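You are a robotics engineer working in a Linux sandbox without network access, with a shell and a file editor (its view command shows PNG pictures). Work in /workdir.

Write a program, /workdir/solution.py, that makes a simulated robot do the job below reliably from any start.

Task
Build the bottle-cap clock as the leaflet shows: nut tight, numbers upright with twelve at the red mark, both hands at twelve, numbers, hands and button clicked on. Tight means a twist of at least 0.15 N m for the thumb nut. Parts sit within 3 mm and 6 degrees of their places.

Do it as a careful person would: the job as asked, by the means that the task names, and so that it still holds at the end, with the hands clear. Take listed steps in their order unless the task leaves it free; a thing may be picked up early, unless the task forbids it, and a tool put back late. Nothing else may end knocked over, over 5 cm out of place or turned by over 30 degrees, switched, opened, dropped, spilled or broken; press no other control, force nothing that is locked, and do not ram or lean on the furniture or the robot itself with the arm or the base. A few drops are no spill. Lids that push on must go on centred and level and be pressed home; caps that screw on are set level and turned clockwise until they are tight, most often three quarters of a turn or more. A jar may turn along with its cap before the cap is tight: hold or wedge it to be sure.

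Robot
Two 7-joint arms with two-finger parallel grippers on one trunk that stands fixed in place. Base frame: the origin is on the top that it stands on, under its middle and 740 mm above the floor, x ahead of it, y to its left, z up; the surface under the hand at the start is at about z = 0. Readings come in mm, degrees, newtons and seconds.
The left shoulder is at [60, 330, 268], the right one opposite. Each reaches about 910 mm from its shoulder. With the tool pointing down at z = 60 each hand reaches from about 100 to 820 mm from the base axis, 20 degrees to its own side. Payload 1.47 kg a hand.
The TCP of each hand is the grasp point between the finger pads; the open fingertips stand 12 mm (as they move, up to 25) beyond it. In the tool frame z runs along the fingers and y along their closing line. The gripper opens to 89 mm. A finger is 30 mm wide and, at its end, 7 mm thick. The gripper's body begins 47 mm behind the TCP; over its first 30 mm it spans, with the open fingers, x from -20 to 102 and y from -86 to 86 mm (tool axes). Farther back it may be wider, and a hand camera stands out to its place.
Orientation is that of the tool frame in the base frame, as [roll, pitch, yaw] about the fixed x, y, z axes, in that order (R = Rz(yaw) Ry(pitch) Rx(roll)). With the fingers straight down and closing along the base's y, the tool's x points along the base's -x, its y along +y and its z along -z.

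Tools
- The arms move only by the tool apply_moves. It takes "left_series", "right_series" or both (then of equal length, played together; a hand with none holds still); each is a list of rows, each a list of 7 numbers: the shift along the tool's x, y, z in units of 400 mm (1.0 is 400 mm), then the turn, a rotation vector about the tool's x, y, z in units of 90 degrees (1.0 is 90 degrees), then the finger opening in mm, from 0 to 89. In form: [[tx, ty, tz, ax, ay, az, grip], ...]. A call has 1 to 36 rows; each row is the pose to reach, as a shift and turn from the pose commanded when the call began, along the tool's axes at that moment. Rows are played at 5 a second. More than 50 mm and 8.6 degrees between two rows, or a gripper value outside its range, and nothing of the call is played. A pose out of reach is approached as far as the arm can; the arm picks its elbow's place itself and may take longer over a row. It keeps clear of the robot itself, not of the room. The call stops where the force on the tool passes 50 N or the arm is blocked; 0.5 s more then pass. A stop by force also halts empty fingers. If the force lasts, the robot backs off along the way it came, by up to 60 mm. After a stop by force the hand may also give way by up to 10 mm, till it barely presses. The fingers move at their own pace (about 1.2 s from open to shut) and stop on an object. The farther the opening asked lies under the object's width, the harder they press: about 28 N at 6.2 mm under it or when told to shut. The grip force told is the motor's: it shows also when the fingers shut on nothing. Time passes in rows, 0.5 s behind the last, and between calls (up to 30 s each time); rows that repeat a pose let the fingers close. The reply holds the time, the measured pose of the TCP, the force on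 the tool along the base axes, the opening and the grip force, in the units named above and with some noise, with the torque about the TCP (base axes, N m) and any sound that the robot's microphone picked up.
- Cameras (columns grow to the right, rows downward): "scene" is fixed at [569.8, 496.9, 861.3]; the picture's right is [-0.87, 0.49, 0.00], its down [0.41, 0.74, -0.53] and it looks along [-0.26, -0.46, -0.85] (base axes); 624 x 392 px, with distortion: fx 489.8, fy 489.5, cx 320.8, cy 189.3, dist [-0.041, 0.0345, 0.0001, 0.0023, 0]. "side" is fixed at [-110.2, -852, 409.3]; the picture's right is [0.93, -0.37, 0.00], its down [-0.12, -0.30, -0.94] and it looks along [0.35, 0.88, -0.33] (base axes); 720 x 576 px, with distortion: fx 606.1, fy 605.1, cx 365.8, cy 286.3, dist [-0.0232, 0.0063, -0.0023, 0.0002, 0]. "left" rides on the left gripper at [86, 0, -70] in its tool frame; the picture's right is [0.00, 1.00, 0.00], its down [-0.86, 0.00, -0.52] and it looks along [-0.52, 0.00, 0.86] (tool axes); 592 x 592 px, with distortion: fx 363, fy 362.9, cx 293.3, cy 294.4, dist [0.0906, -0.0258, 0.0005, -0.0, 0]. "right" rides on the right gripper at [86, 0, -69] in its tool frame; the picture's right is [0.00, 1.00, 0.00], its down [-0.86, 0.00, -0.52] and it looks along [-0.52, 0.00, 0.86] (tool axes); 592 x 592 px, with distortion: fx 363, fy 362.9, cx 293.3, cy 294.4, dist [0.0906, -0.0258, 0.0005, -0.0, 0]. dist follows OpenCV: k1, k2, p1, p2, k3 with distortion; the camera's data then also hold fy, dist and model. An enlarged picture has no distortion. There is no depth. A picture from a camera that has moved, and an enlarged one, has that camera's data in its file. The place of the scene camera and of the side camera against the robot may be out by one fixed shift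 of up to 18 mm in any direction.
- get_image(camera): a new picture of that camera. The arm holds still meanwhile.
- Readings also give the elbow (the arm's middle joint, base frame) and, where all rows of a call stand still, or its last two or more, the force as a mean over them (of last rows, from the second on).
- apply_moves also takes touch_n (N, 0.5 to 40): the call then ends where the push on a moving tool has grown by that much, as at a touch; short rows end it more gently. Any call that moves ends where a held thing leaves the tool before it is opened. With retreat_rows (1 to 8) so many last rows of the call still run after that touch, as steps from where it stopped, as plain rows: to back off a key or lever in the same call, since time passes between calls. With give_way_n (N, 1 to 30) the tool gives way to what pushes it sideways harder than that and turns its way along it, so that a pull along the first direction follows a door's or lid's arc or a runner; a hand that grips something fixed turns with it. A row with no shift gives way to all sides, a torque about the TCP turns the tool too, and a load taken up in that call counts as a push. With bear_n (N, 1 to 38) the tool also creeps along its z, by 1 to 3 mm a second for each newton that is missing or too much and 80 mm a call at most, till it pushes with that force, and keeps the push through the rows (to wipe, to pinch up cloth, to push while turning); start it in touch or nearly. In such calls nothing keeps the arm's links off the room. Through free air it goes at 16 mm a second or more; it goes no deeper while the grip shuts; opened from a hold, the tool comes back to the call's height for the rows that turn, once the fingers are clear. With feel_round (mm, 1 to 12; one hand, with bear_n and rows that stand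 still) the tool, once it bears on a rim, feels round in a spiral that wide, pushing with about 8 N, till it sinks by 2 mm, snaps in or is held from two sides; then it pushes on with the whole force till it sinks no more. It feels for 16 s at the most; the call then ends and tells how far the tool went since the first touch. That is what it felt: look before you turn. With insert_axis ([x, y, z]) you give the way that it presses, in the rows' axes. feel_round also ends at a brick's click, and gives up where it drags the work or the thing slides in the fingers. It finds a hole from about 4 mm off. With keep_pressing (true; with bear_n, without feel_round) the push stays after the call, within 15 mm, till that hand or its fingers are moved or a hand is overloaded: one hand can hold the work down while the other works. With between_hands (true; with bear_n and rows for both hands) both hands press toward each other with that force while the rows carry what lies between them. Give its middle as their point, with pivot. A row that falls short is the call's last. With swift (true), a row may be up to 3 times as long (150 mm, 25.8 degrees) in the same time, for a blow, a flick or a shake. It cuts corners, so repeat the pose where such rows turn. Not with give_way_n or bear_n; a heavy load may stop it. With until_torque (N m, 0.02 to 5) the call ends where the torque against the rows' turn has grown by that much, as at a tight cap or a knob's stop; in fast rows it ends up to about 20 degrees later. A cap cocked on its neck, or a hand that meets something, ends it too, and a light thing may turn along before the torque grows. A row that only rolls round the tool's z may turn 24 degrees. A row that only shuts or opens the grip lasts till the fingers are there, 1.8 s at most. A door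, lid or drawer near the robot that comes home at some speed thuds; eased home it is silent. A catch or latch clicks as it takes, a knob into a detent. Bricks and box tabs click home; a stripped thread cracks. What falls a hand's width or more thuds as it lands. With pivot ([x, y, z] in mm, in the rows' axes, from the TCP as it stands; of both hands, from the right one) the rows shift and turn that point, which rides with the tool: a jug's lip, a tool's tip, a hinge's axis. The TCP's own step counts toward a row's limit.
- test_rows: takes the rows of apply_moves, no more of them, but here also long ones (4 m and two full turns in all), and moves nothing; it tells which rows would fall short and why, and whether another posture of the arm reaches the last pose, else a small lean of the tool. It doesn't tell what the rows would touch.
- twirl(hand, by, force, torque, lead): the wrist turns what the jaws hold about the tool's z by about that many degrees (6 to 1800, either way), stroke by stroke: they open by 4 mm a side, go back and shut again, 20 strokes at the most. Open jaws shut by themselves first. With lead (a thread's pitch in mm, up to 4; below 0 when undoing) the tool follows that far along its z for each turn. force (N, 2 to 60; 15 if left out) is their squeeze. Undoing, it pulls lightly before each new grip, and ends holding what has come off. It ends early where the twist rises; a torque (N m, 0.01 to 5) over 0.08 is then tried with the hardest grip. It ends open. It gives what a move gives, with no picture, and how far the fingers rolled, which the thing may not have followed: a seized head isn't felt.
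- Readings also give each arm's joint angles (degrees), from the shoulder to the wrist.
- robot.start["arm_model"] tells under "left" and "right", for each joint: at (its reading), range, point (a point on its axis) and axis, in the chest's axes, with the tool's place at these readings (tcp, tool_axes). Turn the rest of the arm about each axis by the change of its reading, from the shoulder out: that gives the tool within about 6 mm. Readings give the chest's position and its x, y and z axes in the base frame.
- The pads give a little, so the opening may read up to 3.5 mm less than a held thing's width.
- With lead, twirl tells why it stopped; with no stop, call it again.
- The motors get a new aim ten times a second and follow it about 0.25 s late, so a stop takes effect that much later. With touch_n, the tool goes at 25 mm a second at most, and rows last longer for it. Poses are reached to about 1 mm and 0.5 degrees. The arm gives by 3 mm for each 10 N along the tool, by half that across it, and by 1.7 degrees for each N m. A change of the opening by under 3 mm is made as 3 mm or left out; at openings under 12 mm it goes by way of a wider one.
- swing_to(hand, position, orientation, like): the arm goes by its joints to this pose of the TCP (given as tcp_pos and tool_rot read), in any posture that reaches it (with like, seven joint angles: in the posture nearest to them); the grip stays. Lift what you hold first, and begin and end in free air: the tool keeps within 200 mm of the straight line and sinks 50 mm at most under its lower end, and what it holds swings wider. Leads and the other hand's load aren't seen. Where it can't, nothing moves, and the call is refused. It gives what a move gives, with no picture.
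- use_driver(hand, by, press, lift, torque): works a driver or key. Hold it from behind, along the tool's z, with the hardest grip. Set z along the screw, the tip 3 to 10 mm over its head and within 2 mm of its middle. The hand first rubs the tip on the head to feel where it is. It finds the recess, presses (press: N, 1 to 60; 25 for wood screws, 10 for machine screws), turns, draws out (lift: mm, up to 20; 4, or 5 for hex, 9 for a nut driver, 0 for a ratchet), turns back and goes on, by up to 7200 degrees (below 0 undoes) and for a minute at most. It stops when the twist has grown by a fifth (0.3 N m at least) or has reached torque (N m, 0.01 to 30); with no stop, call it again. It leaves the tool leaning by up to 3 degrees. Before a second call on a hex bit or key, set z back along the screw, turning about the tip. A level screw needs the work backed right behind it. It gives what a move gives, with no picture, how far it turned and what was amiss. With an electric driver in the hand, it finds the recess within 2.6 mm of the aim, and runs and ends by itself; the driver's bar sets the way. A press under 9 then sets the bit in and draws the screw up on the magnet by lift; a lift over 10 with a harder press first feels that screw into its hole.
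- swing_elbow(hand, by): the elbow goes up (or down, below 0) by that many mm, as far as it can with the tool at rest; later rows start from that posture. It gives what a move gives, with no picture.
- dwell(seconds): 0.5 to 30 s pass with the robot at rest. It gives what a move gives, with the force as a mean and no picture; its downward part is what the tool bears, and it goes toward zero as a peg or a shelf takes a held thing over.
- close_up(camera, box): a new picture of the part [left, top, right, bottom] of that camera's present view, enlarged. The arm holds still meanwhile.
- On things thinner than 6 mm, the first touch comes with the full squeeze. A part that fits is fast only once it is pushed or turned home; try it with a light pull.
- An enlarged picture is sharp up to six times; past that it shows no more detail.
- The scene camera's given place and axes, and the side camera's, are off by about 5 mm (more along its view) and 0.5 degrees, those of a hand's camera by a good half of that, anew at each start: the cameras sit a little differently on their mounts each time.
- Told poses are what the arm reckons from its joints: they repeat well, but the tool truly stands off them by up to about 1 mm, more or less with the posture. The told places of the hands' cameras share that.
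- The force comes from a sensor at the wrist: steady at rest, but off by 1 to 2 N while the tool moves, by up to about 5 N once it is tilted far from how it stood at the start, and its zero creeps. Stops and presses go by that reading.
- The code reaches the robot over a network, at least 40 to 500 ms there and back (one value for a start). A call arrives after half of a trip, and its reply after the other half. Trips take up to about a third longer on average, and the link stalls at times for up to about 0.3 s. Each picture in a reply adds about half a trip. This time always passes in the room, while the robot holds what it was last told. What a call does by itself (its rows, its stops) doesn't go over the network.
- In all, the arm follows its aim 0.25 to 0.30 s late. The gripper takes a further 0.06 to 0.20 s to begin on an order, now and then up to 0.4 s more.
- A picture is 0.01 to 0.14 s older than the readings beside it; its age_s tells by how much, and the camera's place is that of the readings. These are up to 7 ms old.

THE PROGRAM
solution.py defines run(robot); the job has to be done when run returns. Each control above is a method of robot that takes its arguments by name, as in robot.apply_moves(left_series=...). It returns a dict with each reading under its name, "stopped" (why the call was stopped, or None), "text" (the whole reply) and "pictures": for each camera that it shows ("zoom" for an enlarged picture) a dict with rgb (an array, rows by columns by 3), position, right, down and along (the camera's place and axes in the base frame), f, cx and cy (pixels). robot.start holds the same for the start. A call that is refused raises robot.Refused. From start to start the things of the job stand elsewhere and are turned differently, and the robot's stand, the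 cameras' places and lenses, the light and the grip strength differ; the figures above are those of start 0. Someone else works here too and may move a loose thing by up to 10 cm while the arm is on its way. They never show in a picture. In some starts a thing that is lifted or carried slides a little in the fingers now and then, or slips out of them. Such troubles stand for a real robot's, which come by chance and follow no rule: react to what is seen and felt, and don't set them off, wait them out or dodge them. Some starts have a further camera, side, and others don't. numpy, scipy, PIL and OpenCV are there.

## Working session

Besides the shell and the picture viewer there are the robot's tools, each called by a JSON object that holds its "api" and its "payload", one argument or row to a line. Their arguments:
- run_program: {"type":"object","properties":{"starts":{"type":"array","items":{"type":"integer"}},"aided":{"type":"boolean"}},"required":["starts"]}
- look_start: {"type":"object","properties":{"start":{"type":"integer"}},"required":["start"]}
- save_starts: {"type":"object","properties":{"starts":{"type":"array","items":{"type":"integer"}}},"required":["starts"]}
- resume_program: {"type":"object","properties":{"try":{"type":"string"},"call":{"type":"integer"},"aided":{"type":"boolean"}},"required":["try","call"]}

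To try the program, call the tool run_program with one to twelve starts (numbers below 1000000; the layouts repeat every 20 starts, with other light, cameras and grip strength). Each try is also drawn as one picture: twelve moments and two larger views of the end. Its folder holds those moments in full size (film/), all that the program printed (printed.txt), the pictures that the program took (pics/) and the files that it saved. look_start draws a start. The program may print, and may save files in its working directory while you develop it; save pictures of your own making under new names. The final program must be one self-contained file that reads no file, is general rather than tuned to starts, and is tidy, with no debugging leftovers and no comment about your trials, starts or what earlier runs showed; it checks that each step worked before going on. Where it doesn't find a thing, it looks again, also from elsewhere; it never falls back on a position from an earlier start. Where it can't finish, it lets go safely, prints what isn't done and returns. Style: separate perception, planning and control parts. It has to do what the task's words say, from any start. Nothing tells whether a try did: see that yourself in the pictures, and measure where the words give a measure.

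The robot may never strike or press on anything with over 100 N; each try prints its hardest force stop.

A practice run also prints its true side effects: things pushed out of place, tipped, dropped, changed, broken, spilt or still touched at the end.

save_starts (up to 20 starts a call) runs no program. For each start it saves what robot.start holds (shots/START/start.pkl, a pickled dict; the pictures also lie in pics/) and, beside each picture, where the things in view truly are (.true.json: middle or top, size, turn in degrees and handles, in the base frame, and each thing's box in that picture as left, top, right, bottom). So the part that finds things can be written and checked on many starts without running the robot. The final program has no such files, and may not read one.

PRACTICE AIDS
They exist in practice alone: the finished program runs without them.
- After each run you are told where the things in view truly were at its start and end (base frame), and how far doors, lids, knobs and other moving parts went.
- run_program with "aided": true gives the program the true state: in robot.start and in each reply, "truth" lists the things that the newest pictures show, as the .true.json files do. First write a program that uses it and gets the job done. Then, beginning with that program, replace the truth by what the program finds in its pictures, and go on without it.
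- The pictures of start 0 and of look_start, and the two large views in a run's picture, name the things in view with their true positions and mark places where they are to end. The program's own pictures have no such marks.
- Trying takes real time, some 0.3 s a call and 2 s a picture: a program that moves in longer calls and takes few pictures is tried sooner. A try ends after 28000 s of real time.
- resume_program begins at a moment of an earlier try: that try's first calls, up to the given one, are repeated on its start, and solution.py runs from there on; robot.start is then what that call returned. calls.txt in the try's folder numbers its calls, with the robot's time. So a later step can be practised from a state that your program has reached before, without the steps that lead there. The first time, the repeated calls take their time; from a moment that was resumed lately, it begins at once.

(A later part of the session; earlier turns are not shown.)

{"api": "run_program", "payload": {
  "starts": [192,193,194,195,196,197,198,199,203,206,207,209]
}}

```text
start 192: the program ran to its end; ended at 1284 s after 770 calls; force stops 0; side effects: none; picture: runs/066_start192/film.png
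truly, at the start (base frame, mm): clock movement middle [161.0, 214.0, 29.0], turned -128.0 degrees; clock face board middle [422.0, 209.0, 42.0], turned -95.0 degrees; steel washer middle [454.0, -190.0, 21.0], turned -84.0 degrees; number cap middle [186.0, -156.0, 26.0], turned -81.0 degrees; number cap middle [183.0, -208.0, 26.0], turned -118.0 degrees; number cap middle [180.0, -260.0, 26.0], turned -88.0 degrees; number cap middle [177.0, -312.0, 26.0], turned -63.0 degrees; number cap middle [238.0, -160.0, 26.0], turned -103.0 degrees; number cap middle [235.0, -211.0, 26.0], turned -75.0 degrees; number cap middle [232.0, -263.0, 26.0], turned -125.0 degrees; number cap middle [229.0, -315.0, 26.0], turned -85.0 degrees; number cap middle [290.0, -163.0, 26.0], turned -108.0 degrees; number cap middle [287.0, -214.0, 26.0], turned -69.0 degrees; number cap middle [284.0, -266.0, 26.0], turned -99.0 degrees; number cap middle [281.0, -318.0, 26.0], turned -58.0 degrees; thumb nut middle [522.0, -243.0, 15.0], turned -103.0 degrees
truly, at the end (base frame, mm): clock movement middle [356.0, 0.0, 41.0], turned -90.0 degrees; clock face board middle [344.0, 0.0, 35.0], turned -90.0 degrees; steel washer middle [345.0, 0.0, 34.0], turned -73.0 degrees; number cap middle [273.0, 41.0, 40.0], turned -90.0 degrees; number cap middle [386.0, -71.0, 40.0], turned -90.0 degrees; number cap middle [415.0, 41.0, 40.0], turned -90.0 degrees; number cap middle [304.0, -71.0, 40.0], turned -90.0 degrees; number cap middle [344.0, 82.0, 40.0], turned -90.0 degrees; number cap middle [426.0, 0.0, 40.0], turned -90.0 degrees; number cap middle [274.0, -41.0, 40.0], turned -90.0 degrees; number cap middle [416.0, -41.0, 40.0], turned -90.0 degrees; number cap middle [345.0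, -82.0, 40.0], turned -90.0 degrees; number cap middle [385.0, 71.0, 40.0], turned -90.0 degrees; number cap middle [262.0, 0.0, 40.0], turned -90.0 degrees; number cap middle [303.0, 71.0, 40.0], turned -91.0 degrees; thumb nut middle [344.0, 0.0, 39.0], turned -82.0 degrees
The clock is built.

start 193: the program ran to its end; ended at 1327 s after 785 calls; force stops 0; side effects: none; picture: runs/066_start193/film.png
truly, at the start (base frame, mm): clock movement middle [89.0, 149.0, 29.0], turned 80.0 degrees; clock face board middle [399.0, 457.0, 42.0], turned -115.0 degrees; steel washer middle [424.0, -117.0, 21.0], turned -86.0 degrees; number cap middle [223.0, -78.0, 26.0], turned -77.0 degrees; number cap middle [225.0, -130.0, 26.0], turned -114.0 degrees; number cap middle [226.0, -182.0, 26.0], turned -84.0 degrees; number cap middle [227.0, -234.0, 26.0], turned -59.0 degrees; number cap middle [275.0, -76.0, 26.0], turned -99.0 degrees; number cap middle [277.0, -128.0, 26.0], turned -71.0 degrees; number cap middle [278.0, -180.0, 26.0], turned -121.0 degrees; number cap middle [279.0, -232.0, 26.0], turned -81.0 degrees; number cap middle [327.0, -75.0, 26.0], turned -104.0 degrees; number cap middle [329.0, -127.0, 26.0], turned -65.0 degrees; number cap middle [330.0, -179.0, 26.0], turned -95.0 degrees; number cap middle [331.0, -231.0, 26.0], turned -54.0 degrees; thumb nut middle [540.0, -151.0, 5.0], turned 4.0 degrees
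truly, at the end (base frame, mm): clock movement middle [357.0, 99.0, 41.0], turned -91.0 degrees; clock face board middle [344.0, 99.0, 35.0], turned -90.0 degrees; steel washer middle [344.0, 99.0, 34.0], turned -71.0 degrees; number cap middle [273.0, 140.0, 40.0], turned -91.0 degrees; number cap middle [385.0, 28.0, 40.0], turned -90.0 degrees; number cap middle [415.0, 140.0, 40.0], turned -90.0 degrees; number cap middle [303.0, 28.0, 40.0], turned -90.0 degrees; number cap middle [344.0, 181.0, 40.0], turned -90.0 degrees; number cap middle [426.0, 99.0, 40.0], turned -90.0 degrees; number cap middle [273.0, 58.0, 40.0], turned -90.0 degrees; number cap middle [415.0, 58.0, 40.0], turned -90.0 degrees; number cap middle [344.0, 17.0, 40.0], turned -91.0 degrees; number cap middle [385.0, 170.0, 40.0], turned -90.0 degrees; number cap middle [262.0, 99.0, 40.0], turned -90.0 degrees; number cap middle [303.0, 170.0, 40.0], turned -90.0 degrees; thumb nut middle [345.0, 100.0, 39.0], turned -44.0 degrees
Setback: the cap 5 catches above its seat.
The clock is built.

start 194: the program ran to its end; ended at 1390 s after 753 calls; force stops 0; side effects: none; picture: runs/066_start194/film.png
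truly, at the start (base frame, mm): clock face board middle [433.0, 293.0, 42.0], turned -74.0 degrees; steel washer middle [457.0, -120.0, 21.0], turned -88.0 degrees; number cap middle [252.0, -161.0, 26.0], turned -102.0 degrees; number cap middle [231.0, -208.0, 26.0], turned -139.0 degrees; number cap middle [210.0, -256.0, 26.0], turned -109.0 degrees; number cap middle [189.0, -304.0, 26.0], turned -84.0 degrees; number cap middle [300.0, -182.0, 26.0], turned -124.0 degrees; number cap middle [278.0, -230.0, 26.0], turned -96.0 degrees; number cap middle [257.0, -277.0, 26.0], turned -146.0 degrees; number cap middle [236.0, -325.0, 26.0], turned -106.0 degrees; number cap middle [347.0, -203.0, 26.0], turned -129.0 degrees; number cap middle [326.0, -251.0, 26.0], turned -90.0 degrees; number cap middle [305.0, -298.0, 26.0], turned -120.0 degrees; number cap middle [284.0, -346.0, 26.0], turned -79.0 degrees; thumb nut middle [496.0, -136.0, 15.0], turned 167.0 degrees; hour hand middle [447.0, -222.0, 15.0], turned -84.0 degrees
truly, at the end (base frame, mm): clock face board middle [344.0, 49.0, 35.0], turned -90.0 degrees; steel washer middle [345.0, 50.0, 34.0], turned -67.0 degrees; number cap middle [273.0, 90.0, 40.0], turned -90.0 degrees; number cap middle [386.0, -22.0, 40.0], turned -90.0 degrees; number cap middle [415.0, 90.0, 40.0], turned -90.0 degrees; number cap middle [304.0, -22.0, 40.0], turned -90.0 degrees; number cap middle [344.0, 131.0, 40.0], turned -90.0 degrees; number cap middle [426.0, 49.0, 40.0], turned -90.0 degrees; number cap middle [274.0, 8.0, 40.0], turned -90.0 degrees; number cap middle [416.0, 8.0, 40.0], turned -90.0 degrees; number cap middle [345.0, -33.0, 40.0], turned -90.0 degrees; number cap middle [385.0,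 120.0, 40.0], turned -90.0 degrees; number cap middle [262.0, 49.0, 40.0], turned -90.0 degrees; number cap middle [303.0, 120.0, 40.0], turned -90.0 degrees; thumb nut middle [345.0, 50.0, 39.0], turned 160.0 degrees; hour hand middle [364.0, 50.0, 51.0], turned -90.0 degrees
The clock is built.

start 195: the program ran to its end; ended at 1564 s after 781 calls; force stops 0; side effects: none; picture: runs/066_start195/film.png
truly, at the start (base frame, mm): clock movement middle [120.0, 121.0, 29.0], turned 80.0 degrees; clock face board middle [314.0, 336.0, 42.0], turned -129.0 degrees; steel washer middle [429.0, -83.0, 21.0], turned -87.0 degrees; number cap middle [219.0, -71.0, 26.0], turned -87.0 degrees; number cap middle [211.0, -122.0, 26.0], turned -124.0 degrees; number cap middle [202.0, -173.0, 26.0], turned -94.0 degrees; number cap middle [194.0, -225.0, 26.0], turned -69.0 degrees; number cap middle [271.0, -79.0, 26.0], turned -109.0 degrees; number cap middle [262.0, -131.0, 26.0], turned -81.0 degrees; number cap middle [254.0, -182.0, 26.0], turned -131.0 degrees; number cap middle [245.0, -233.0, 26.0], turned -91.0 degrees; number cap middle [322.0, -88.0, 26.0], turned -114.0 degrees; number cap middle [313.0, -139.0, 26.0], turned -75.0 degrees; number cap middle [305.0, -191.0, 26.0], turned -105.0 degrees; number cap middle [296.0, -242.0, 26.0], turned -64.0 degrees; thumb nut middle [503.0, -163.0, 15.0], turned -44.0 degrees
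truly, at the end (base frame, mm): clock movement middle [356.0, 100.0, 41.0], turned -90.0 degrees; clock face board middle [345.0, 100.0, 35.0], turned -90.0 degrees; steel washer middle [345.0, 100.0, 34.0], turned -71.0 degrees; number cap middle [274.0, 141.0, 40.0], turned -91.0 degrees; number cap middle [386.0, 29.0, 40.0], turned -90.0 degrees; number cap middle [416.0, 141.0, 40.0], turned -90.0 degrees; number cap middle [304.0, 29.0, 40.0], turned -90.0 degrees; number cap middle [345.0, 182.0, 40.0], turned -90.0 degrees; number cap middle [427.0, 100.0, 40.0], turned -90.0 degrees; number cap middle [274.0, 59.0, 40.0], turned -91.0 degrees; number cap middle [416.0, 59.0, 40.0], turned -90.0 degrees; number cap middle [345.0, 18.0, 40.0], turned -90.0 degrees; number cap middle [386.0, 171.0, 40.0], turned -90.0 degrees; number cap middle [263.0, 100.0, 40.0], turned -90.0 degrees; number cap middle [304.0, 171.0, 40.0], turned -90.0 degrees; thumb nut middle [344.0, 100.0, 39.0], turned -53.0 degrees
Setback: the right arm was stopped in row 6 (right hand): the held thing left the tool.
The clock is built.

start 196: the program ran to its end; ended at 1973 s after 947 calls; force stops 0; side effects: none; picture: runs/066_start196/film.png
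truly, at the start (base frame, mm): clock movement middle [61.0, 224.0, 29.0], turned -62.0 degrees; clock face board middle [430.0, 442.0, 42.0], turned -71.0 degrees; steel washer middle [444.0, -82.0, 21.0], turned -90.0 degrees; number cap middle [237.0, -83.0, 26.0], turned -97.0 degrees; number cap middle [220.0, -132.0, 26.0], turned -134.0 degrees; number cap middle [203.0, -182.0, 26.0], turned -104.0 degrees; number cap middle [186.0, -231.0, 26.0], turned -79.0 degrees; number cap middle [286.0, -100.0, 26.0], turned -119.0 degrees; number cap middle [269.0, -149.0, 26.0], turned -91.0 degrees; number cap middle [252.0, -198.0, 26.0], turned -141.0 degrees; number cap middle [235.0, -248.0, 26.0], turned -101.0 degrees; number cap middle [335.0, -117.0, 26.0], turned -124.0 degrees; number cap middle [318.0, -166.0, 26.0], turned -85.0 degrees; number cap middle [301.0, -215.0, 26.0], turned -115.0 degrees; number cap middle [284.0, -265.0, 26.0], turned -74.0 degrees; thumb nut middle [575.0, -153.0, 5.0], turned 10.0 degrees
truly, at the end (base frame, mm): clock movement middle [357.0, 100.0, 41.0], turned -90.0 degrees; clock face board middle [345.0, 101.0, 35.0], turned -90.0 degrees; steel washer middle [345.0, 100.0, 34.0], turned -70.0 degrees; number cap middle [274.0, 141.0, 40.0], turned -90.0 degrees; number cap middle [386.0, 30.0, 40.0], turned -90.0 degrees; number cap middle [416.0, 142.0, 40.0], turned -90.0 degrees; number cap middle [304.0, 30.0, 40.0], turned -90.0 degrees; number cap middle [345.0, 183.0, 40.0], turned -90.0 degrees; number cap middle [427.0, 101.0, 40.0], turned -90.0 degrees; number cap middle [274.0, 59.0, 40.0], turned -90.0 degrees; number cap middle [416.0, 60.0, 40.0], turned -90.0 degrees; number cap middle [345.0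, 19.0, 40.0], turned -90.0 degrees; number cap middle [386.0, 172.0, 40.0], turned -90.0 degrees; number cap middle [263.0, 100.0, 40.0], turned -90.0 degrees; number cap middle [304.0, 172.0, 40.0], turned -90.0 degrees; thumb nut middle [345.0, 100.0, 39.0], turned 156.0 degrees
Setback: the right arm was stopped in row 7 (right hand): the held thing left the tool.
Setback: the right arm was stopped in row 7 (right hand): the held thing left the tool.
Setback: the right arm was stopped in row 13 (right hand): the held thing left the tool.
The clock is built.

start 197: the program ran to its end; ended at 1590 s after 799 calls; force stops 0; side effects: none; picture: runs/066_start197/film.png
truly, at the start (base frame, mm): clock movement middle [84.0, 169.0, 29.0], turned -20.0 degrees; clock face board middle [391.0, 311.0, 42.0], turned -83.0 degrees; steel washer middle [429.0, -113.0, 21.0], turned -96.0 degrees; number cap middle [154.0, -47.0, 26.0], turned -86.0 degrees; number cap middle [147.0, -98.0, 26.0], turned -123.0 degrees; number cap middle [140.0, -150.0, 26.0], turned -93.0 degrees; number cap middle [133.0, -201.0, 26.0], turned -68.0 degrees; number cap middle [206.0, -54.0, 26.0], turned -108.0 degrees; number cap middle [198.0, -106.0, 26.0], turned -80.0 degrees; number cap middle [191.0, -157.0, 26.0], turned -130.0 degrees; number cap middle [184.0, -209.0, 26.0], turned -90.0 degrees; number cap middle [257.0, -61.0, 26.0], turned -113.0 degrees; number cap middle [250.0, -113.0, 26.0], turned -74.0 degrees; number cap middle [243.0, -164.0, 26.0], turned -104.0 degrees; number cap middle [236.0, -216.0, 26.0], turned -63.0 degrees; thumb nut middle [495.0, -200.0, 11.0], turned -115.0 degrees
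truly, at the end (base frame, mm): clock movement middle [357.0, 100.0, 41.0], turned -90.0 degrees; clock face board middle [345.0, 100.0, 35.0], turned -90.0 degrees; steel washer middle [345.0, 100.0, 34.0], turned -53.0 degrees; number cap middle [274.0, 141.0, 40.0], turned -90.0 degrees; number cap middle [386.0, 29.0, 40.0], turned -90.0 degrees; number cap middle [416.0, 141.0, 40.0], turned -90.0 degrees; number cap middle [304.0, 29.0, 40.0], turned -90.0 degrees; number cap middle [345.0, 182.0, 40.0], turned -90.0 degrees; number cap middle [427.0, 100.0, 40.0], turned -90.0 degrees; number cap middle [274.0, 59.0, 40.0], turned -90.0 degrees; number cap middle [416.0, 59.0, 40.0], turned -90.0 degrees; number cap middle [345.0, 18.0, 40.0], turned -90.0 degrees; number cap middle [386.0, 171.0, 40.0], turned -90.0 degrees; number cap middle [263.0, 100.0, 40.0], turned -90.0 degrees; number cap middle [304.0, 171.0, 40.0], turned -89.0 degrees; thumb nut middle [345.0, 100.0, 39.0], turned -171.0 degrees
The clock is built.

start 198: the program ran to its end; ended at 1627 s after 915 calls; force stops 0; side effects: none; picture: runs/066_start198/film.png
truly, at the start (base frame, mm): clock movement middle [122.0, 27.0, 29.0], turned -28.0 degrees; clock face board middle [413.0, 239.0, 42.0], turned -109.0 degrees; steel washer middle [446.0, -190.0, 21.0], turned -90.0 degrees; number cap middle [231.0, -220.0, 26.0], turned -89.0 degrees; number cap middle [221.0, -271.0, 26.0], turned -126.0 degrees; number cap middle [212.0, -322.0, 26.0], turned -96.0 degrees; number cap middle [202.0, -373.0, 26.0], turned -71.0 degrees; number cap middle [282.0, -229.0, 26.0], turned -111.0 degrees; number cap middle [273.0, -280.0, 26.0], turned -83.0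 degrees; number cap middle [263.0, -331.0, 26.0], turned -133.0 degrees; number cap middle [254.0, -383.0, 26.0], turned -93.0 degrees; number cap middle [333.0, -239.0, 26.0], turned -116.0 degrees; number cap middle [324.0, -290.0, 26.0], turned -77.0 degrees; number cap middle [314.0, -341.0, 26.0], turned -107.0 degrees; number cap middle [305.0, -392.0, 26.0], turned -66.0 degrees; thumb nut middle [492.0, -255.0, 15.0], turned -33.0 degrees
truly, at the end (base frame, mm): clock movement middle [356.0, 0.0, 41.0], turned -90.0 degrees; clock face board middle [344.0, 0.0, 35.0], turned -90.0 degrees; steel washer middle [344.0, 0.0, 34.0], turned -69.0 degrees; number cap middle [273.0, 41.0, 40.0], turned -90.0 degrees; number cap middle [385.0, -71.0, 40.0], turned -90.0 degrees; number cap middle [415.0, 41.0, 40.0], turned -90.0 degrees; number cap middle [303.0, -71.0, 40.0], turned -90.0 degrees; number cap middle [344.0, 82.0, 40.0], turned -90.0 degrees; number cap middle [426.0, 0.0, 40.0], turned -90.0 degrees; number cap middle [273.0, -41.0, 40.0], turned -91.0 degrees; number cap middle [415.0, -41.0, 40.0], turned -90.0 degrees; number cap middle [344.0, -82.0, 40.0], turned -90.0 degrees; number cap middle [385.0, 71.0, 40.0], turned -90.0 degrees; number cap middle [262.0, 0.0, 40.0], turned -90.0 degrees; number cap middle [303.0, 71.0, 40.0], turned -90.0 degrees; thumb nut middle [344.0, 0.0, 39.0], turned -23.0 degrees
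Setback: the right arm was stopped in row 7 (right hand): the held thing left the tool.
Setback: the right arm was stopped in row 9 (right hand): the held thing left the tool.
The clock is built.

start 199: the program ran to its end; ended at 1294 s after 792 calls; force stops 0; side effects: none; picture: runs/066_start199/film.png
truly, at the start (base frame, mm): clock movement middle [76.0, 137.0, 29.0], turned -49.0 degrees; clock face board middle [371.0, 254.0, 42.0], turned -78.0 degrees; steel washer middle [445.0, -290.0, 21.0], turned -90.0 degrees; number cap middle [193.0, -360.0, 26.0], turned -48.0 degrees; number cap middle [219.0, -405.0, 26.0], turned -85.0 degrees; number cap middle [245.0, -450.0, 26.0], turned -55.0 degrees; number cap middle [272.0, -495.0, 26.0], turned -30.0 degrees; number cap middle [238.0, -334.0, 26.0], turned -70.0 degrees; number cap middle [264.0, -379.0, 26.0], turned -42.0 degrees; number cap middle [290.0, -424.0, 26.0], turned -92.0 degrees; number cap middle [316.0, -469.0, 26.0], turned -52.0 degrees; number cap middle [283.0, -308.0, 26.0], turned -75.0 degrees; number cap middle [309.0, -353.0, 26.0], turned -36.0 degrees; number cap middle [335.0, -398.0, 26.0], turned -66.0 degrees; number cap middle [361.0, -443.0, 26.0], turned -25.0 degrees; thumb nut middle [559.0, -312.0, 5.0], turned -77.0 degrees
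truly, at the end (base frame, mm): clock movement middle [356.0, -100.0, 41.0], turned -90.0 degrees; clock face board middle [345.0, -100.0, 35.0], turned -90.0 degrees; steel washer middle [345.0, -100.0, 34.0], turned -42.0 degrees; number cap middle [274.0, -59.0, 40.0], turned -90.0 degrees; number cap middle [386.0, -170.0, 40.0], turned -90.0 degrees; number cap middle [416.0, -58.0, 40.0], turned -90.0 degrees; number cap middle [304.0, -171.0, 40.0], turned -90.0 degrees; number cap middle [345.0, -18.0, 40.0], turned -90.0 degrees; number cap middle [427.0, -99.0, 40.0], turned -90.0 degrees; number cap middle [274.0, -141.0, 40.0], turned -90.0 degrees; number cap middle [416.0, -140.0, 40.0], turned -89.0 degrees; number cap middle [345.0, -182.0, 40.0], turned -90.0 degrees; number cap middle [386.0, -28.0, 40.0], turned -90.0 degrees; number cap middle [263.0, -100.0, 40.0], turned -90.0 degrees; number cap middle [304.0, -29.0, 40.0], turned -90.0 degrees; thumb nut middle [344.0, -100.0, 39.0], turned 56.0 degrees
Setback: the cap 10 catches above its seat.
The clock is built.

start 203: the program ran to its end; ended at 1782 s after 1062 calls; force stops 0; side effects: none; picture: runs/066_start203/film.png
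truly, at the start (base frame, mm): clock movement middle [117.0, 162.0, 29.0], turned 140.0 degrees; clock face board middle [390.0, 461.0, 42.0], turned -58.0 degrees; steel washer middle [386.0, -19.0, 21.0], turned -90.0 degrees; number cap middle [108.0, -52.0, 26.0], turned -51.0 degrees; number cap middle [131.0, -98.0, 26.0], turned -88.0 degrees; number cap middle [155.0, -144.0, 26.0], turned -58.0 degrees; number cap middle [179.0, -190.0, 26.0], turned -33.0 degrees; number cap middle [154.0, -28.0, 26.0], turned -73.0 degrees; number cap middle [178.0, -74.0, 26.0], turned -45.0 degrees; number cap middle [201.0, -120.0, 26.0], turned -95.0 degrees; number cap middle [225.0, -167.0, 26.0], turned -55.0 degrees; number cap middle [200.0, -4.0, 26.0], turned -78.0 degrees; number cap middle [224.0, -50.0, 26.0], turned -39.0 degrees; number cap middle [248.0, -97.0, 26.0], turned -69.0 degrees; number cap middle [271.0, -143.0, 26.0], turned -28.0 degrees; thumb nut middle [467.0, -65.0, 11.0], turned -84.0 degrees
truly, at the end (base frame, mm): clock movement middle [357.0, 150.0, 41.0], turned -90.0 degrees; clock face board middle [344.0, 150.0, 35.0], turned -90.0 degrees; steel washer middle [345.0, 151.0, 34.0], turned -68.0 degrees; number cap middle [273.0, 191.0, 40.0], turned -90.0 degrees; number cap middle [385.0, 79.0, 40.0], turned -90.0 degrees; number cap middle [415.0, 191.0, 40.0], turned -90.0 degrees; number cap middle [303.0, 79.0, 40.0], turned -90.0 degrees; number cap middle [344.0, 232.0, 40.0], turned -90.0 degrees; number cap middle [426.0, 150.0, 40.0], turned -90.0 degrees; number cap middle [273.0, 109.0, 40.0], turned -91.0 degrees; number cap middle [415.0, 109.0, 40.0], turned -90.0 degrees; number cap middle [344.0, 68.0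, 40.0], turned -90.0 degrees; number cap middle [385.0, 221.0, 40.0], turned -90.0 degrees; number cap middle [262.0, 150.0, 40.0], turned -90.0 degrees; number cap middle [303.0, 221.0, 40.0], turned -90.0 degrees; thumb nut middle [345.0, 150.0, 39.0], turned -112.0 degrees
Setback: the left arm was stopped in row 14 (left hand): the held thing left the tool.
Setback: the nut does not catch the thread this way up.
Setback: the right arm was stopped in row 3 (right hand): the held thing left the tool.
Setback: the nut does not catch the thread this way up.
While clearing the hands: it found no way there; nothing moved.
The clock is built.

start 206: the program ran to its end; ended at 1346 s after 840 calls; force stops 0; side effects: none; picture: runs/066_start206/film.png
truly, at the start (base frame, mm): clock movement middle [206.0, 379.0, 29.0], turned -64.0 degrees; clock face board middle [438.0, 469.0, 42.0], turned -100.0 degrees; steel washer middle [435.0, 31.0, 21.0], turned -90.0 degrees; number cap middle [236.0, 8.0, 26.0], turned -115.0 degrees; number cap middle [205.0, -34.0, 26.0], turned -152.0 degrees; number cap middle [174.0, -75.0, 26.0], turned -122.0 degrees; number cap middle [143.0, -117.0, 26.0], turned -97.0 degrees; number cap middle [278.0, -23.0, 26.0], turned -137.0 degrees; number cap middle [247.0, -65.0, 26.0], turned -109.0 degrees; number cap middle [216.0, -106.0, 26.0], turned -159.0 degrees; number cap middle [185.0, -148.0, 26.0], turned -119.0 degrees; number cap middle [320.0, -54.0, 26.0], turned -142.0 degrees; number cap middle [289.0, -96.0, 26.0], turned -103.0 degrees; number cap middle [258.0, -138.0, 26.0], turned -133.0 degrees; number cap middle [227.0, -179.0, 26.0], turned -92.0 degrees; thumb nut middle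 [541.0, 68.0, 5.0], turned 162.0 degrees
truly, at the end (base frame, mm): clock movement middle [358.0, 201.0, 41.0], turned -90.0 degrees; clock face board middle [345.0, 201.0, 35.0], turned -90.0 degrees; steel washer middle [346.0, 201.0, 34.0], turned -71.0 degrees; number cap middle [274.0, 241.0, 40.0], turned -90.0 degrees; number cap middle [387.0, 130.0, 40.0], turned -90.0 degrees; number cap middle [416.0, 242.0, 40.0], turned -90.0 degrees; number cap middle [305.0, 129.0, 40.0], turned -90.0 degrees; number cap middle [345.0, 283.0, 40.0], turned -90.0 degrees; number cap middle [427.0, 201.0, 40.0], turned -90.0 degrees; number cap middle [275.0, 159.0, 40.0], turned -90.0 degrees; number cap middle [417.0, 160.0, 40.0], turned -90.0 degrees; number cap middle [346.0, 119.0, 40.0], turned -90.0 degrees; number cap middle [386.0, 272.0, 40.0], turned -90.0 degrees; number cap middle [263.0, 200.0, 40.0], turned -90.0 degrees; number cap middle [304.0, 271.0, 40.0], turned -91.0 degrees; thumb nut middle [346.0, 201.0, 39.0], turned -141.0 degrees
The clock is built.

start 207: the program ran to its end; ended at 1388 s after 773 calls; force stops 0; side effects: none; picture: runs/066_start207/film.png
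truly, at the start (base frame, mm): clock movement middle [107.0, -107.0, 29.0], turned -5.0 degrees; clock face board middle [379.0, -72.0, 42.0], turned -94.0 degrees; steel washer middle [414.0, -515.0, 21.0], turned -91.0 degrees; number cap middle [201.0, -483.0, 26.0], turned -117.0 degrees; number cap middle [168.0, -523.0, 26.0], turned -154.0 degrees; number cap middle [136.0, -564.0, 26.0], turned -124.0 degrees; number cap middle [103.0, -605.0, 26.0], turned -99.0 degrees; number cap middle [241.0, -515.0, 26.0], turned -139.0 degrees; number cap middle [209.0, -556.0, 26.0], turned -111.0 degrees; number cap middle [176.0, -596.0, 26.0], turned -161.0 degrees; number cap middle [144.0, -637.0, 26.0], turned -121.0 degrees; number cap middle [282.0, -547.0, 26.0], turned -144.0 degrees; number cap middle [249.0, -588.0, 26.0], turned -105.0 degrees; number cap middle [217.0, -629.0, 26.0], turned -135.0 degrees; number cap middle [185.0, -669.0, 26.0], turned -94.0 degrees; thumb nut middle [466.0, -539.0, 15.0], turned -161.0 degrees
truly, at the end (base frame, mm): clock movement middle [357.0, -300.0, 41.0], turned -91.0 degrees; clock face board middle [344.0, -299.0, 35.0], turned -90.0 degrees; steel washer middle [345.0, -300.0, 34.0], turned -53.0 degrees; number cap middle [273.0, -258.0, 40.0], turned -90.0 degrees; number cap middle [385.0, -370.0, 40.0], turned -90.0 degrees; number cap middle [415.0, -258.0, 40.0], turned -92.0 degrees; number cap middle [303.0, -370.0, 40.0], turned -90.0 degrees; number cap middle [344.0, -217.0, 40.0], turned -90.0 degrees; number cap middle [426.0, -299.0, 40.0], turned -90.0 degrees; number cap middle [273.0, -340.0, 40.0], turned -91.0 degrees; number cap middle [415.0, -340.0, 40.0], turned -88.0 degrees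; number cap middle [344.0, -381.0, 40.0], turned -90.0 degrees; number cap middle [385.0, -228.0, 40.0], turned -90.0 degrees; number cap middle [262.0, -299.0, 40.0], turned -90.0 degrees; number cap middle [303.0, -228.0, 40.0], turned -90.0 degrees; thumb nut middle [345.0, -300.0, 39.0], turned -143.0 degrees
Setback: the right arm was stopped in row 3 (right hand): the held thing left the tool.
Setback: the right arm was stopped in row 3 (right hand): the held thing left the tool.
The clock is built.

start 209: the program ran to its end; ended at 1307 s after 767 calls; force stops 0; side effects: none; picture: runs/066_start209/film.png
truly, at the start (base frame, mm): clock movement middle [215.0, 521.0, 29.0], turned 102.0 degrees; clock face board middle [426.0, 433.0, 42.0], turned -75.0 degrees; steel washer middle [390.0, -43.0, 21.0], turned -76.0 degrees; number cap middle [104.0, -4.0, 26.0], turned -47.0 degrees; number cap middle [130.0, -49.0, 26.0], turned -84.0 degrees; number cap middle [157.0, -94.0, 26.0], turned -54.0 degrees; number cap middle [184.0, -138.0, 26.0], turned -29.0 degrees; number cap middle [148.0, 22.0, 26.0], turned -69.0 degrees; number cap middle [175.0, -22.0, 26.0], turned -41.0 degrees; number cap middle [202.0, -67.0, 26.0], turned -91.0 degrees; number cap middle [228.0, -112.0, 26.0], turned -51.0 degrees; number cap middle [193.0, 49.0, 26.0], turned -74.0 degrees; number cap middle [220.0, 4.0, 26.0], turned -35.0 degrees; number cap middle [246.0, -40.0, 26.0], turned -65.0 degrees; number cap middle [273.0, -85.0, 26.0], turned -24.0 degrees; thumb nut middle [532.0, 87.0, 5.0], turned 167.0 degrees
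truly, at the end (base frame, mm): clock movement middle [357.0, 199.0, 41.0], turned -91.0 degrees; clock face board middle [345.0, 200.0, 35.0], turned -90.0 degrees; steel washer middle [345.0, 199.0, 34.0], turned -50.0 degrees; number cap middle [274.0, 240.0, 40.0], turned -90.0 degrees; number cap middle [386.0, 129.0, 40.0], turned -90.0 degrees; number cap middle [416.0, 241.0, 40.0], turned -90.0 degrees; number cap middle [304.0, 128.0, 40.0], turned -90.0 degrees; number cap middle [345.0, 282.0, 40.0], turned -90.0 degrees; number cap middle [427.0, 200.0, 40.0], turned -90.0 degrees; number cap middle [274.0, 158.0, 40.0], turned -89.0 degrees; number cap middle [416.0, 159.0, 40.0], turned -90.0 degrees; number cap middle [346.0, 118.0, 40.0], turned -90.0 degrees; number cap middle [386.0, 271.0, 40.0], turned -90.0 degrees; number cap middle [263.0, 199.0, 40.0], turned -90.0 degrees; number cap middle [304.0, 270.0, 40.0], turned -89.0 degrees; thumb nut middle [345.0, 200.0, 39.0], turned -142.0 degrees
The clock is built.
```

```bash
cd /workdir; python3 dev/ends.py 066; cat dev/ends.py; cat src/p8_job.py
```

```text
import sys,glob,cv2,numpy as np,os
ims=[]
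for d in sorted(glob.glob(f'/workdir/runs/{sys.argv[1]}_*')):
    f=sorted(glob.glob(d+'/pics/*.png'),key=lambda p:int(os.path.basename(p).split('_')[0]))[-1]
    im=cv2.resize(cv2.imread(f),(400,400),interpolation=cv2.INTER_AREA); cv2.putText(im,os.path.basename(d),(4,14),0,0.5,(0,255,255),1); ims.append(im)
while len(ims)%4: ims.append(ims[0]*0)
cv2.imwrite('/workdir/tmp/s.png',np.vstack([np.hstack(ims[i:i+4]) for i in range(0,len(ims),4)]))


# ---------------------------------------------------------------------------
# The job: the steps of the leaflet
# ---------------------------------------------------------------------------

LEAFLET = [MOVEMENT, DIAL, WASHER, NUT, *CAPS, HOUR_HAND, MINUTE_HAND, BUTTON]
NUT_TORQUE = 0.25
TRIES = 8


class Builder(Handler):
    def __init__(self, robot):
        super().__init__(robot)
        self.shaft_seen_by = None

    def steps(self):
        yield self.get_bearings
        for part in LEAFLET:
            if part is WASHER:
                yield self.take_stock
            yield functools.partial(self.fit, part)
        yield self.look_over

    def carry_out(self, step):
        """Does a step; after a setback the arm lets go and begins the step anew."""
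        self.clicked = False
        for self.setbacks in range(TRIES):
            try:
                if self.setbacks:
                    self.let_go()
                return step()
            except Missing:
                raise
            except (Trouble, self.arm.robot.Refused) as trouble:
                print(f"Setback: {trouble}.")
        raise Trouble(f"a step failed {TRIES} times")

    def fit(self, part):
        """Gets a part from wherever it is into its seat and makes it fast."""
        bench = self.bench
        if part not in bench.poses or (part is DIAL and part not in self.last_seen):
            self.search(part)
            self.last_seen[part] = bench.poses[part]
        if not self.sits(part):
            self.insert(part, self.fetch(part))
            if part is NUT and (inverse(bench.seat(NUT)) @ self.arm.tool @ self.arm.load.hold)[2, 3] < 2.5:
                self.reject_nut()
            if part is BUTTON:
                self.arm.press(12)
            self.release()
        if part is NUT:
            self.tighten()
        elif part in (*CAPS, *HANDS, BUTTON):
            self.click(part)
        self.confirm(part)
        bench.fitted.append(part)
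        if part in (MOVEMENT, DIAL, NUT):
            self.shaft_seen_by = None

    def offset(self, part):
        """How far a part is from its seat: aside, above, tilted and turned."""
        pose = inverse(self.bench.seat(part)) @ self.bench.poses[part]
        return length(pose[:2, 3]), pose[2, 3], tilt_of(pose), wrap(yaw_of(pose), part.period)

    def sits(self, part):
        """Whether the part lies in its seat, if not yet fast; the movement and the board must not ride on a rim."""
        aside, above, tilt, turned = self.offset(part)
        if part in (MOVEMENT, DIAL):
            return aside < 2.5 and abs(above + math.radians(tilt) * part.size / 2) < 2.3 and abs(turned) < 4
        return aside < 2.5 and -2.5 < above < SEATS[part].slack + 1.5 and tilt < 12 and (abs(turned) < 20 or part not in CAPS)

    def fetch(self, part):
        """Takes the part so that it can go into its seat, and tells by what it is to be turned there.

        A part that lies awry, or out of reach of such a grasp, is first set down on the bare table.
        """
        bench = self.bench
        for _ in range(8):
            source, seat = bench.poses[part], bench.seat(part)
            upright = tilt_of(source) < 5 or part in (WASHER, DIAL)
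            plan = upright and self.plan(part, fixed_targets(part, seat), 3.5)
            if plan:
                if part not in (MOVEMENT, *CAPS) and self.shaft_seen_by is not self.arm:
                    self.measure_shaft()
                    self.shaft_seen_by = self.arm
                self.take(part, plan)
                return turn(z=yaw_of(inverse(seat) @ plan.target))
            if not self.put_aside(part, place_of((source + seat) / 2 if upright else source)):
                self.make_room(part)
        raise Trouble(f"the {part.name} does not come to lie upright")

    def see_seated(self, part, spread):
        """Measures a part in its seat from where the camera stands; None if it doesn't show."""
        bench = self.bench
        pose = self.see_on_shaft(part) if part in HANDS else self.see(part, bench.poses[part], spread)
        if pose is not None:
            bench.poses[part] = pose
        return pose

    def inspect(self, part, spread):
        """Measures a part in its seat from where the camera stands, or else from other sides."""
        guess = self.bench.poses[part]
        near = length(place_of(self.arm.tool) - place_of(guess)) < 130 + part.size / 2
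        steep = unit(place_of(self.arm.tool @ self.arm.mount) - place_of(guess))[2] > 0.5
        if near and steep and self.see_seated(part, spread) is not None:
            return
        self.withdraw(25 * near)
        for _ in self.visit(carry(guess, part.middle), CLOSE_HEIGHT + part.size / 2, (-60, 60)):
            if self.see_seated(part, spread) is not None:
                return
        self.forget(part, guess)
        raise Trouble(f"the {part.name} does not show in its seat")

    def over_seat(self, part, height):
        """The part's pose, set level and centred at a height over its seat."""
        return shift(z=height) @ self.bench.seat(part) @ turn(z=self.offset(part)[3])

    def tighten(self):
        """Screws the nut down until the wrist feels that it is tight."""
        arm, bench = self.arm, self.bench
        idle = 0
        for _ in range(8):
            height = self.offset(NUT)[1]
            self.reach_round(NUT, self.over_seat(NUT, max(height, 0)))
            idle += height < 1.5
            if idle > 2:
                self.take_nut_off()
            start = arm.tool[2, 3]
            tight = arm.screw(1800, NUT_TORQUE)
            bench.poses[NUT] = self.over_seat(NUT, max(height + arm.tool[2, 3] - start, 0))
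            if tight:
                self.withdraw()
                self.freshen()
                return
            self.inspect(NUT, (0.3, 0.3, 3, 1, 1, 10))
        raise Trouble("the nut does not become tight")

    def take_nut_off(self):
        """Grips a nut that spins freely on the washer, so that it is set aside and then turned over."""
        arm, bench = self.arm, self.bench
        pose = bench.poses.pop(NUT)
        spot = bench.free_spots(NUT, place_of(pose), 1)[0]
        arm.load = Load(NUT, NUT.width, inverse(arm.tool) @ pose, frame(spot, pose[:3, :3]))
        arm.set_fingers(NUT.width - SQUEEZE)
        self.reject_nut()

    def reject_nut(self):
        """The thread only bites with the nut the right way up."""
        load = self.arm.load
        load.hold, load.source = NUT.turned_over(load.hold), NUT.turned_over(load.source)
        raise Trouble("the nut does not catch the thread this way up")

    def aim(self, part):
        """Brings a part in its seat down to its catch; a cap is also twisted until its number stands upright."""
        arm, bench = self.arm, self.bench
        for _ in range(5):
            self.inspect(part, (0.7, 0.7, 3, 4, 4, 6))
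            if not self.sits(part):
                raise Trouble(f"the {part.name} does not sit in its place")
            _, above, _, turned = self.offset(part)
            if self.clicked or (above < 3.5 and (abs(turned) < 2.5 or part in HANDS)):
                return
            pose = self.over_seat(part, above)
            self.reach_round(part, pose)
            grasp = inverse(pose) @ arm.aim
            arm.set_fingers(part.width - SQUEEZE)
            arm.move(pose @ turn(z=-turned) @ grasp, pace=2)
            arm.feel_to(bench.seat(part) @ grasp, TOUCH, pace=1.5)
            bench.poses[part] = arm.tool @ inverse(grasp)
            arm.set_fingers(part.width + GRASP_ROOM)
        raise Trouble(f"the {part.name} does not settle in its seat")

    def set_to_twelve(self, hand):
        """Turns a hand with the fingertips that rest on it; left loose, it would swing off again."""
        arm, seat = self.arm, self.bench.seat(hand)
        arm.move(shift(z=-1.5) @ arm.aim)
        for _ in range(6):
            if self.see_seated(hand, None) is None:
                raise Trouble(f"the {hand.name} does not show under the fingers")
            turned = self.offset(hand)[3]
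            if abs(turned) < 1.2 or self.clicked:
                return
            arm.move(seat @ turn(z=-turned) @ inverse(seat) @ arm.aim)
        raise Trouble(f"the {hand.name} does not follow the fingers")

    def click(self, part):
        """Makes sure that a part points the right way and presses it home, unless it has clicked already."""
        if part is not BUTTON:
            self.aim(part)
        if not self.clicked:
            self.touch_top(part)
            if part in HANDS:
                self.set_to_twelve(part)
            self.press_home(part)
        if not self.clicked:
            raise Trouble(f"the {part.name} does not click")

    def confirm(self, part):
        """Checks by a picture that the part is where it belongs."""
        arm, bench = self.arm, self.bench
        if arm.aim[2, 3] < 150:
            self.withdraw(max(SEATS[part].mouth, 20) if part is not DIAL else 70)
        if part in (MOVEMENT, DIAL, *CAPS):
            self.inspect(part, (1.5, 1.5, 1, 1, 1, 3))
        else:
            self.go_look(place_of(bench.poses[part]), CLOSE_HEIGHT)
            self.check_base()
            bench.poses[part] = self.over_seat(part, 0)
            self.inspect(part, (0.3, 0.3, 3, 2, 2, 10))
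        aside, above, tilt, turned = self.offset(part)
        if not self.sits(part) or abs(above) > 2.5 or tilt > 6 or (abs(turned) > 5.5 and part.period == 360):
            raise Trouble(f"the {part.name} is {aside:.1f} mm aside, {above:.1f} mm high and turned by {turned:.0f} degrees")

    def look_over(self):
        """Checks in one last view that all the parts are still in place."""
        bench = self.bench
        self.go_look(carry(bench.poses[DIAL], DIAL.middle), 130)
        self.check_base()
        view = self.arm.look(carry(bench.poses[DIAL], DIAL.middle), 220)
        for part in (*CAPS, *HANDS, BUTTON):
            if refine([view], part, bench.poses[part], (1, 1, 0.3, 0, 0, 2), 1, bench.obstacles(part))[1] < 0.3:
                print(f"The {part.name} does not show clearly in the last view.")

    def stand_clear(self):
        for arm in self.arms.values():
            self.park(arm)


def run(robot):
    builder = Builder(robot)
    try:
        for step in builder.steps():
            builder.carry_out(step)
        closing = [builder.stand_clear]
    except Trouble as trouble:
        print(f"Giving up: {trouble}.")
        closing = [builder.let_go, builder.stand_clear]
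    for action in closing:
        try:
            action()
        except (Trouble, robot.Refused) as trouble:
            print(f"While clearing the hands: {trouble}.")
    undone = [part.name for part in LEAFLET if part not in builder.bench.fitted]
    print(f"Not fitted: {', '.join(undone)}." if undone else "The clock is built.")
```

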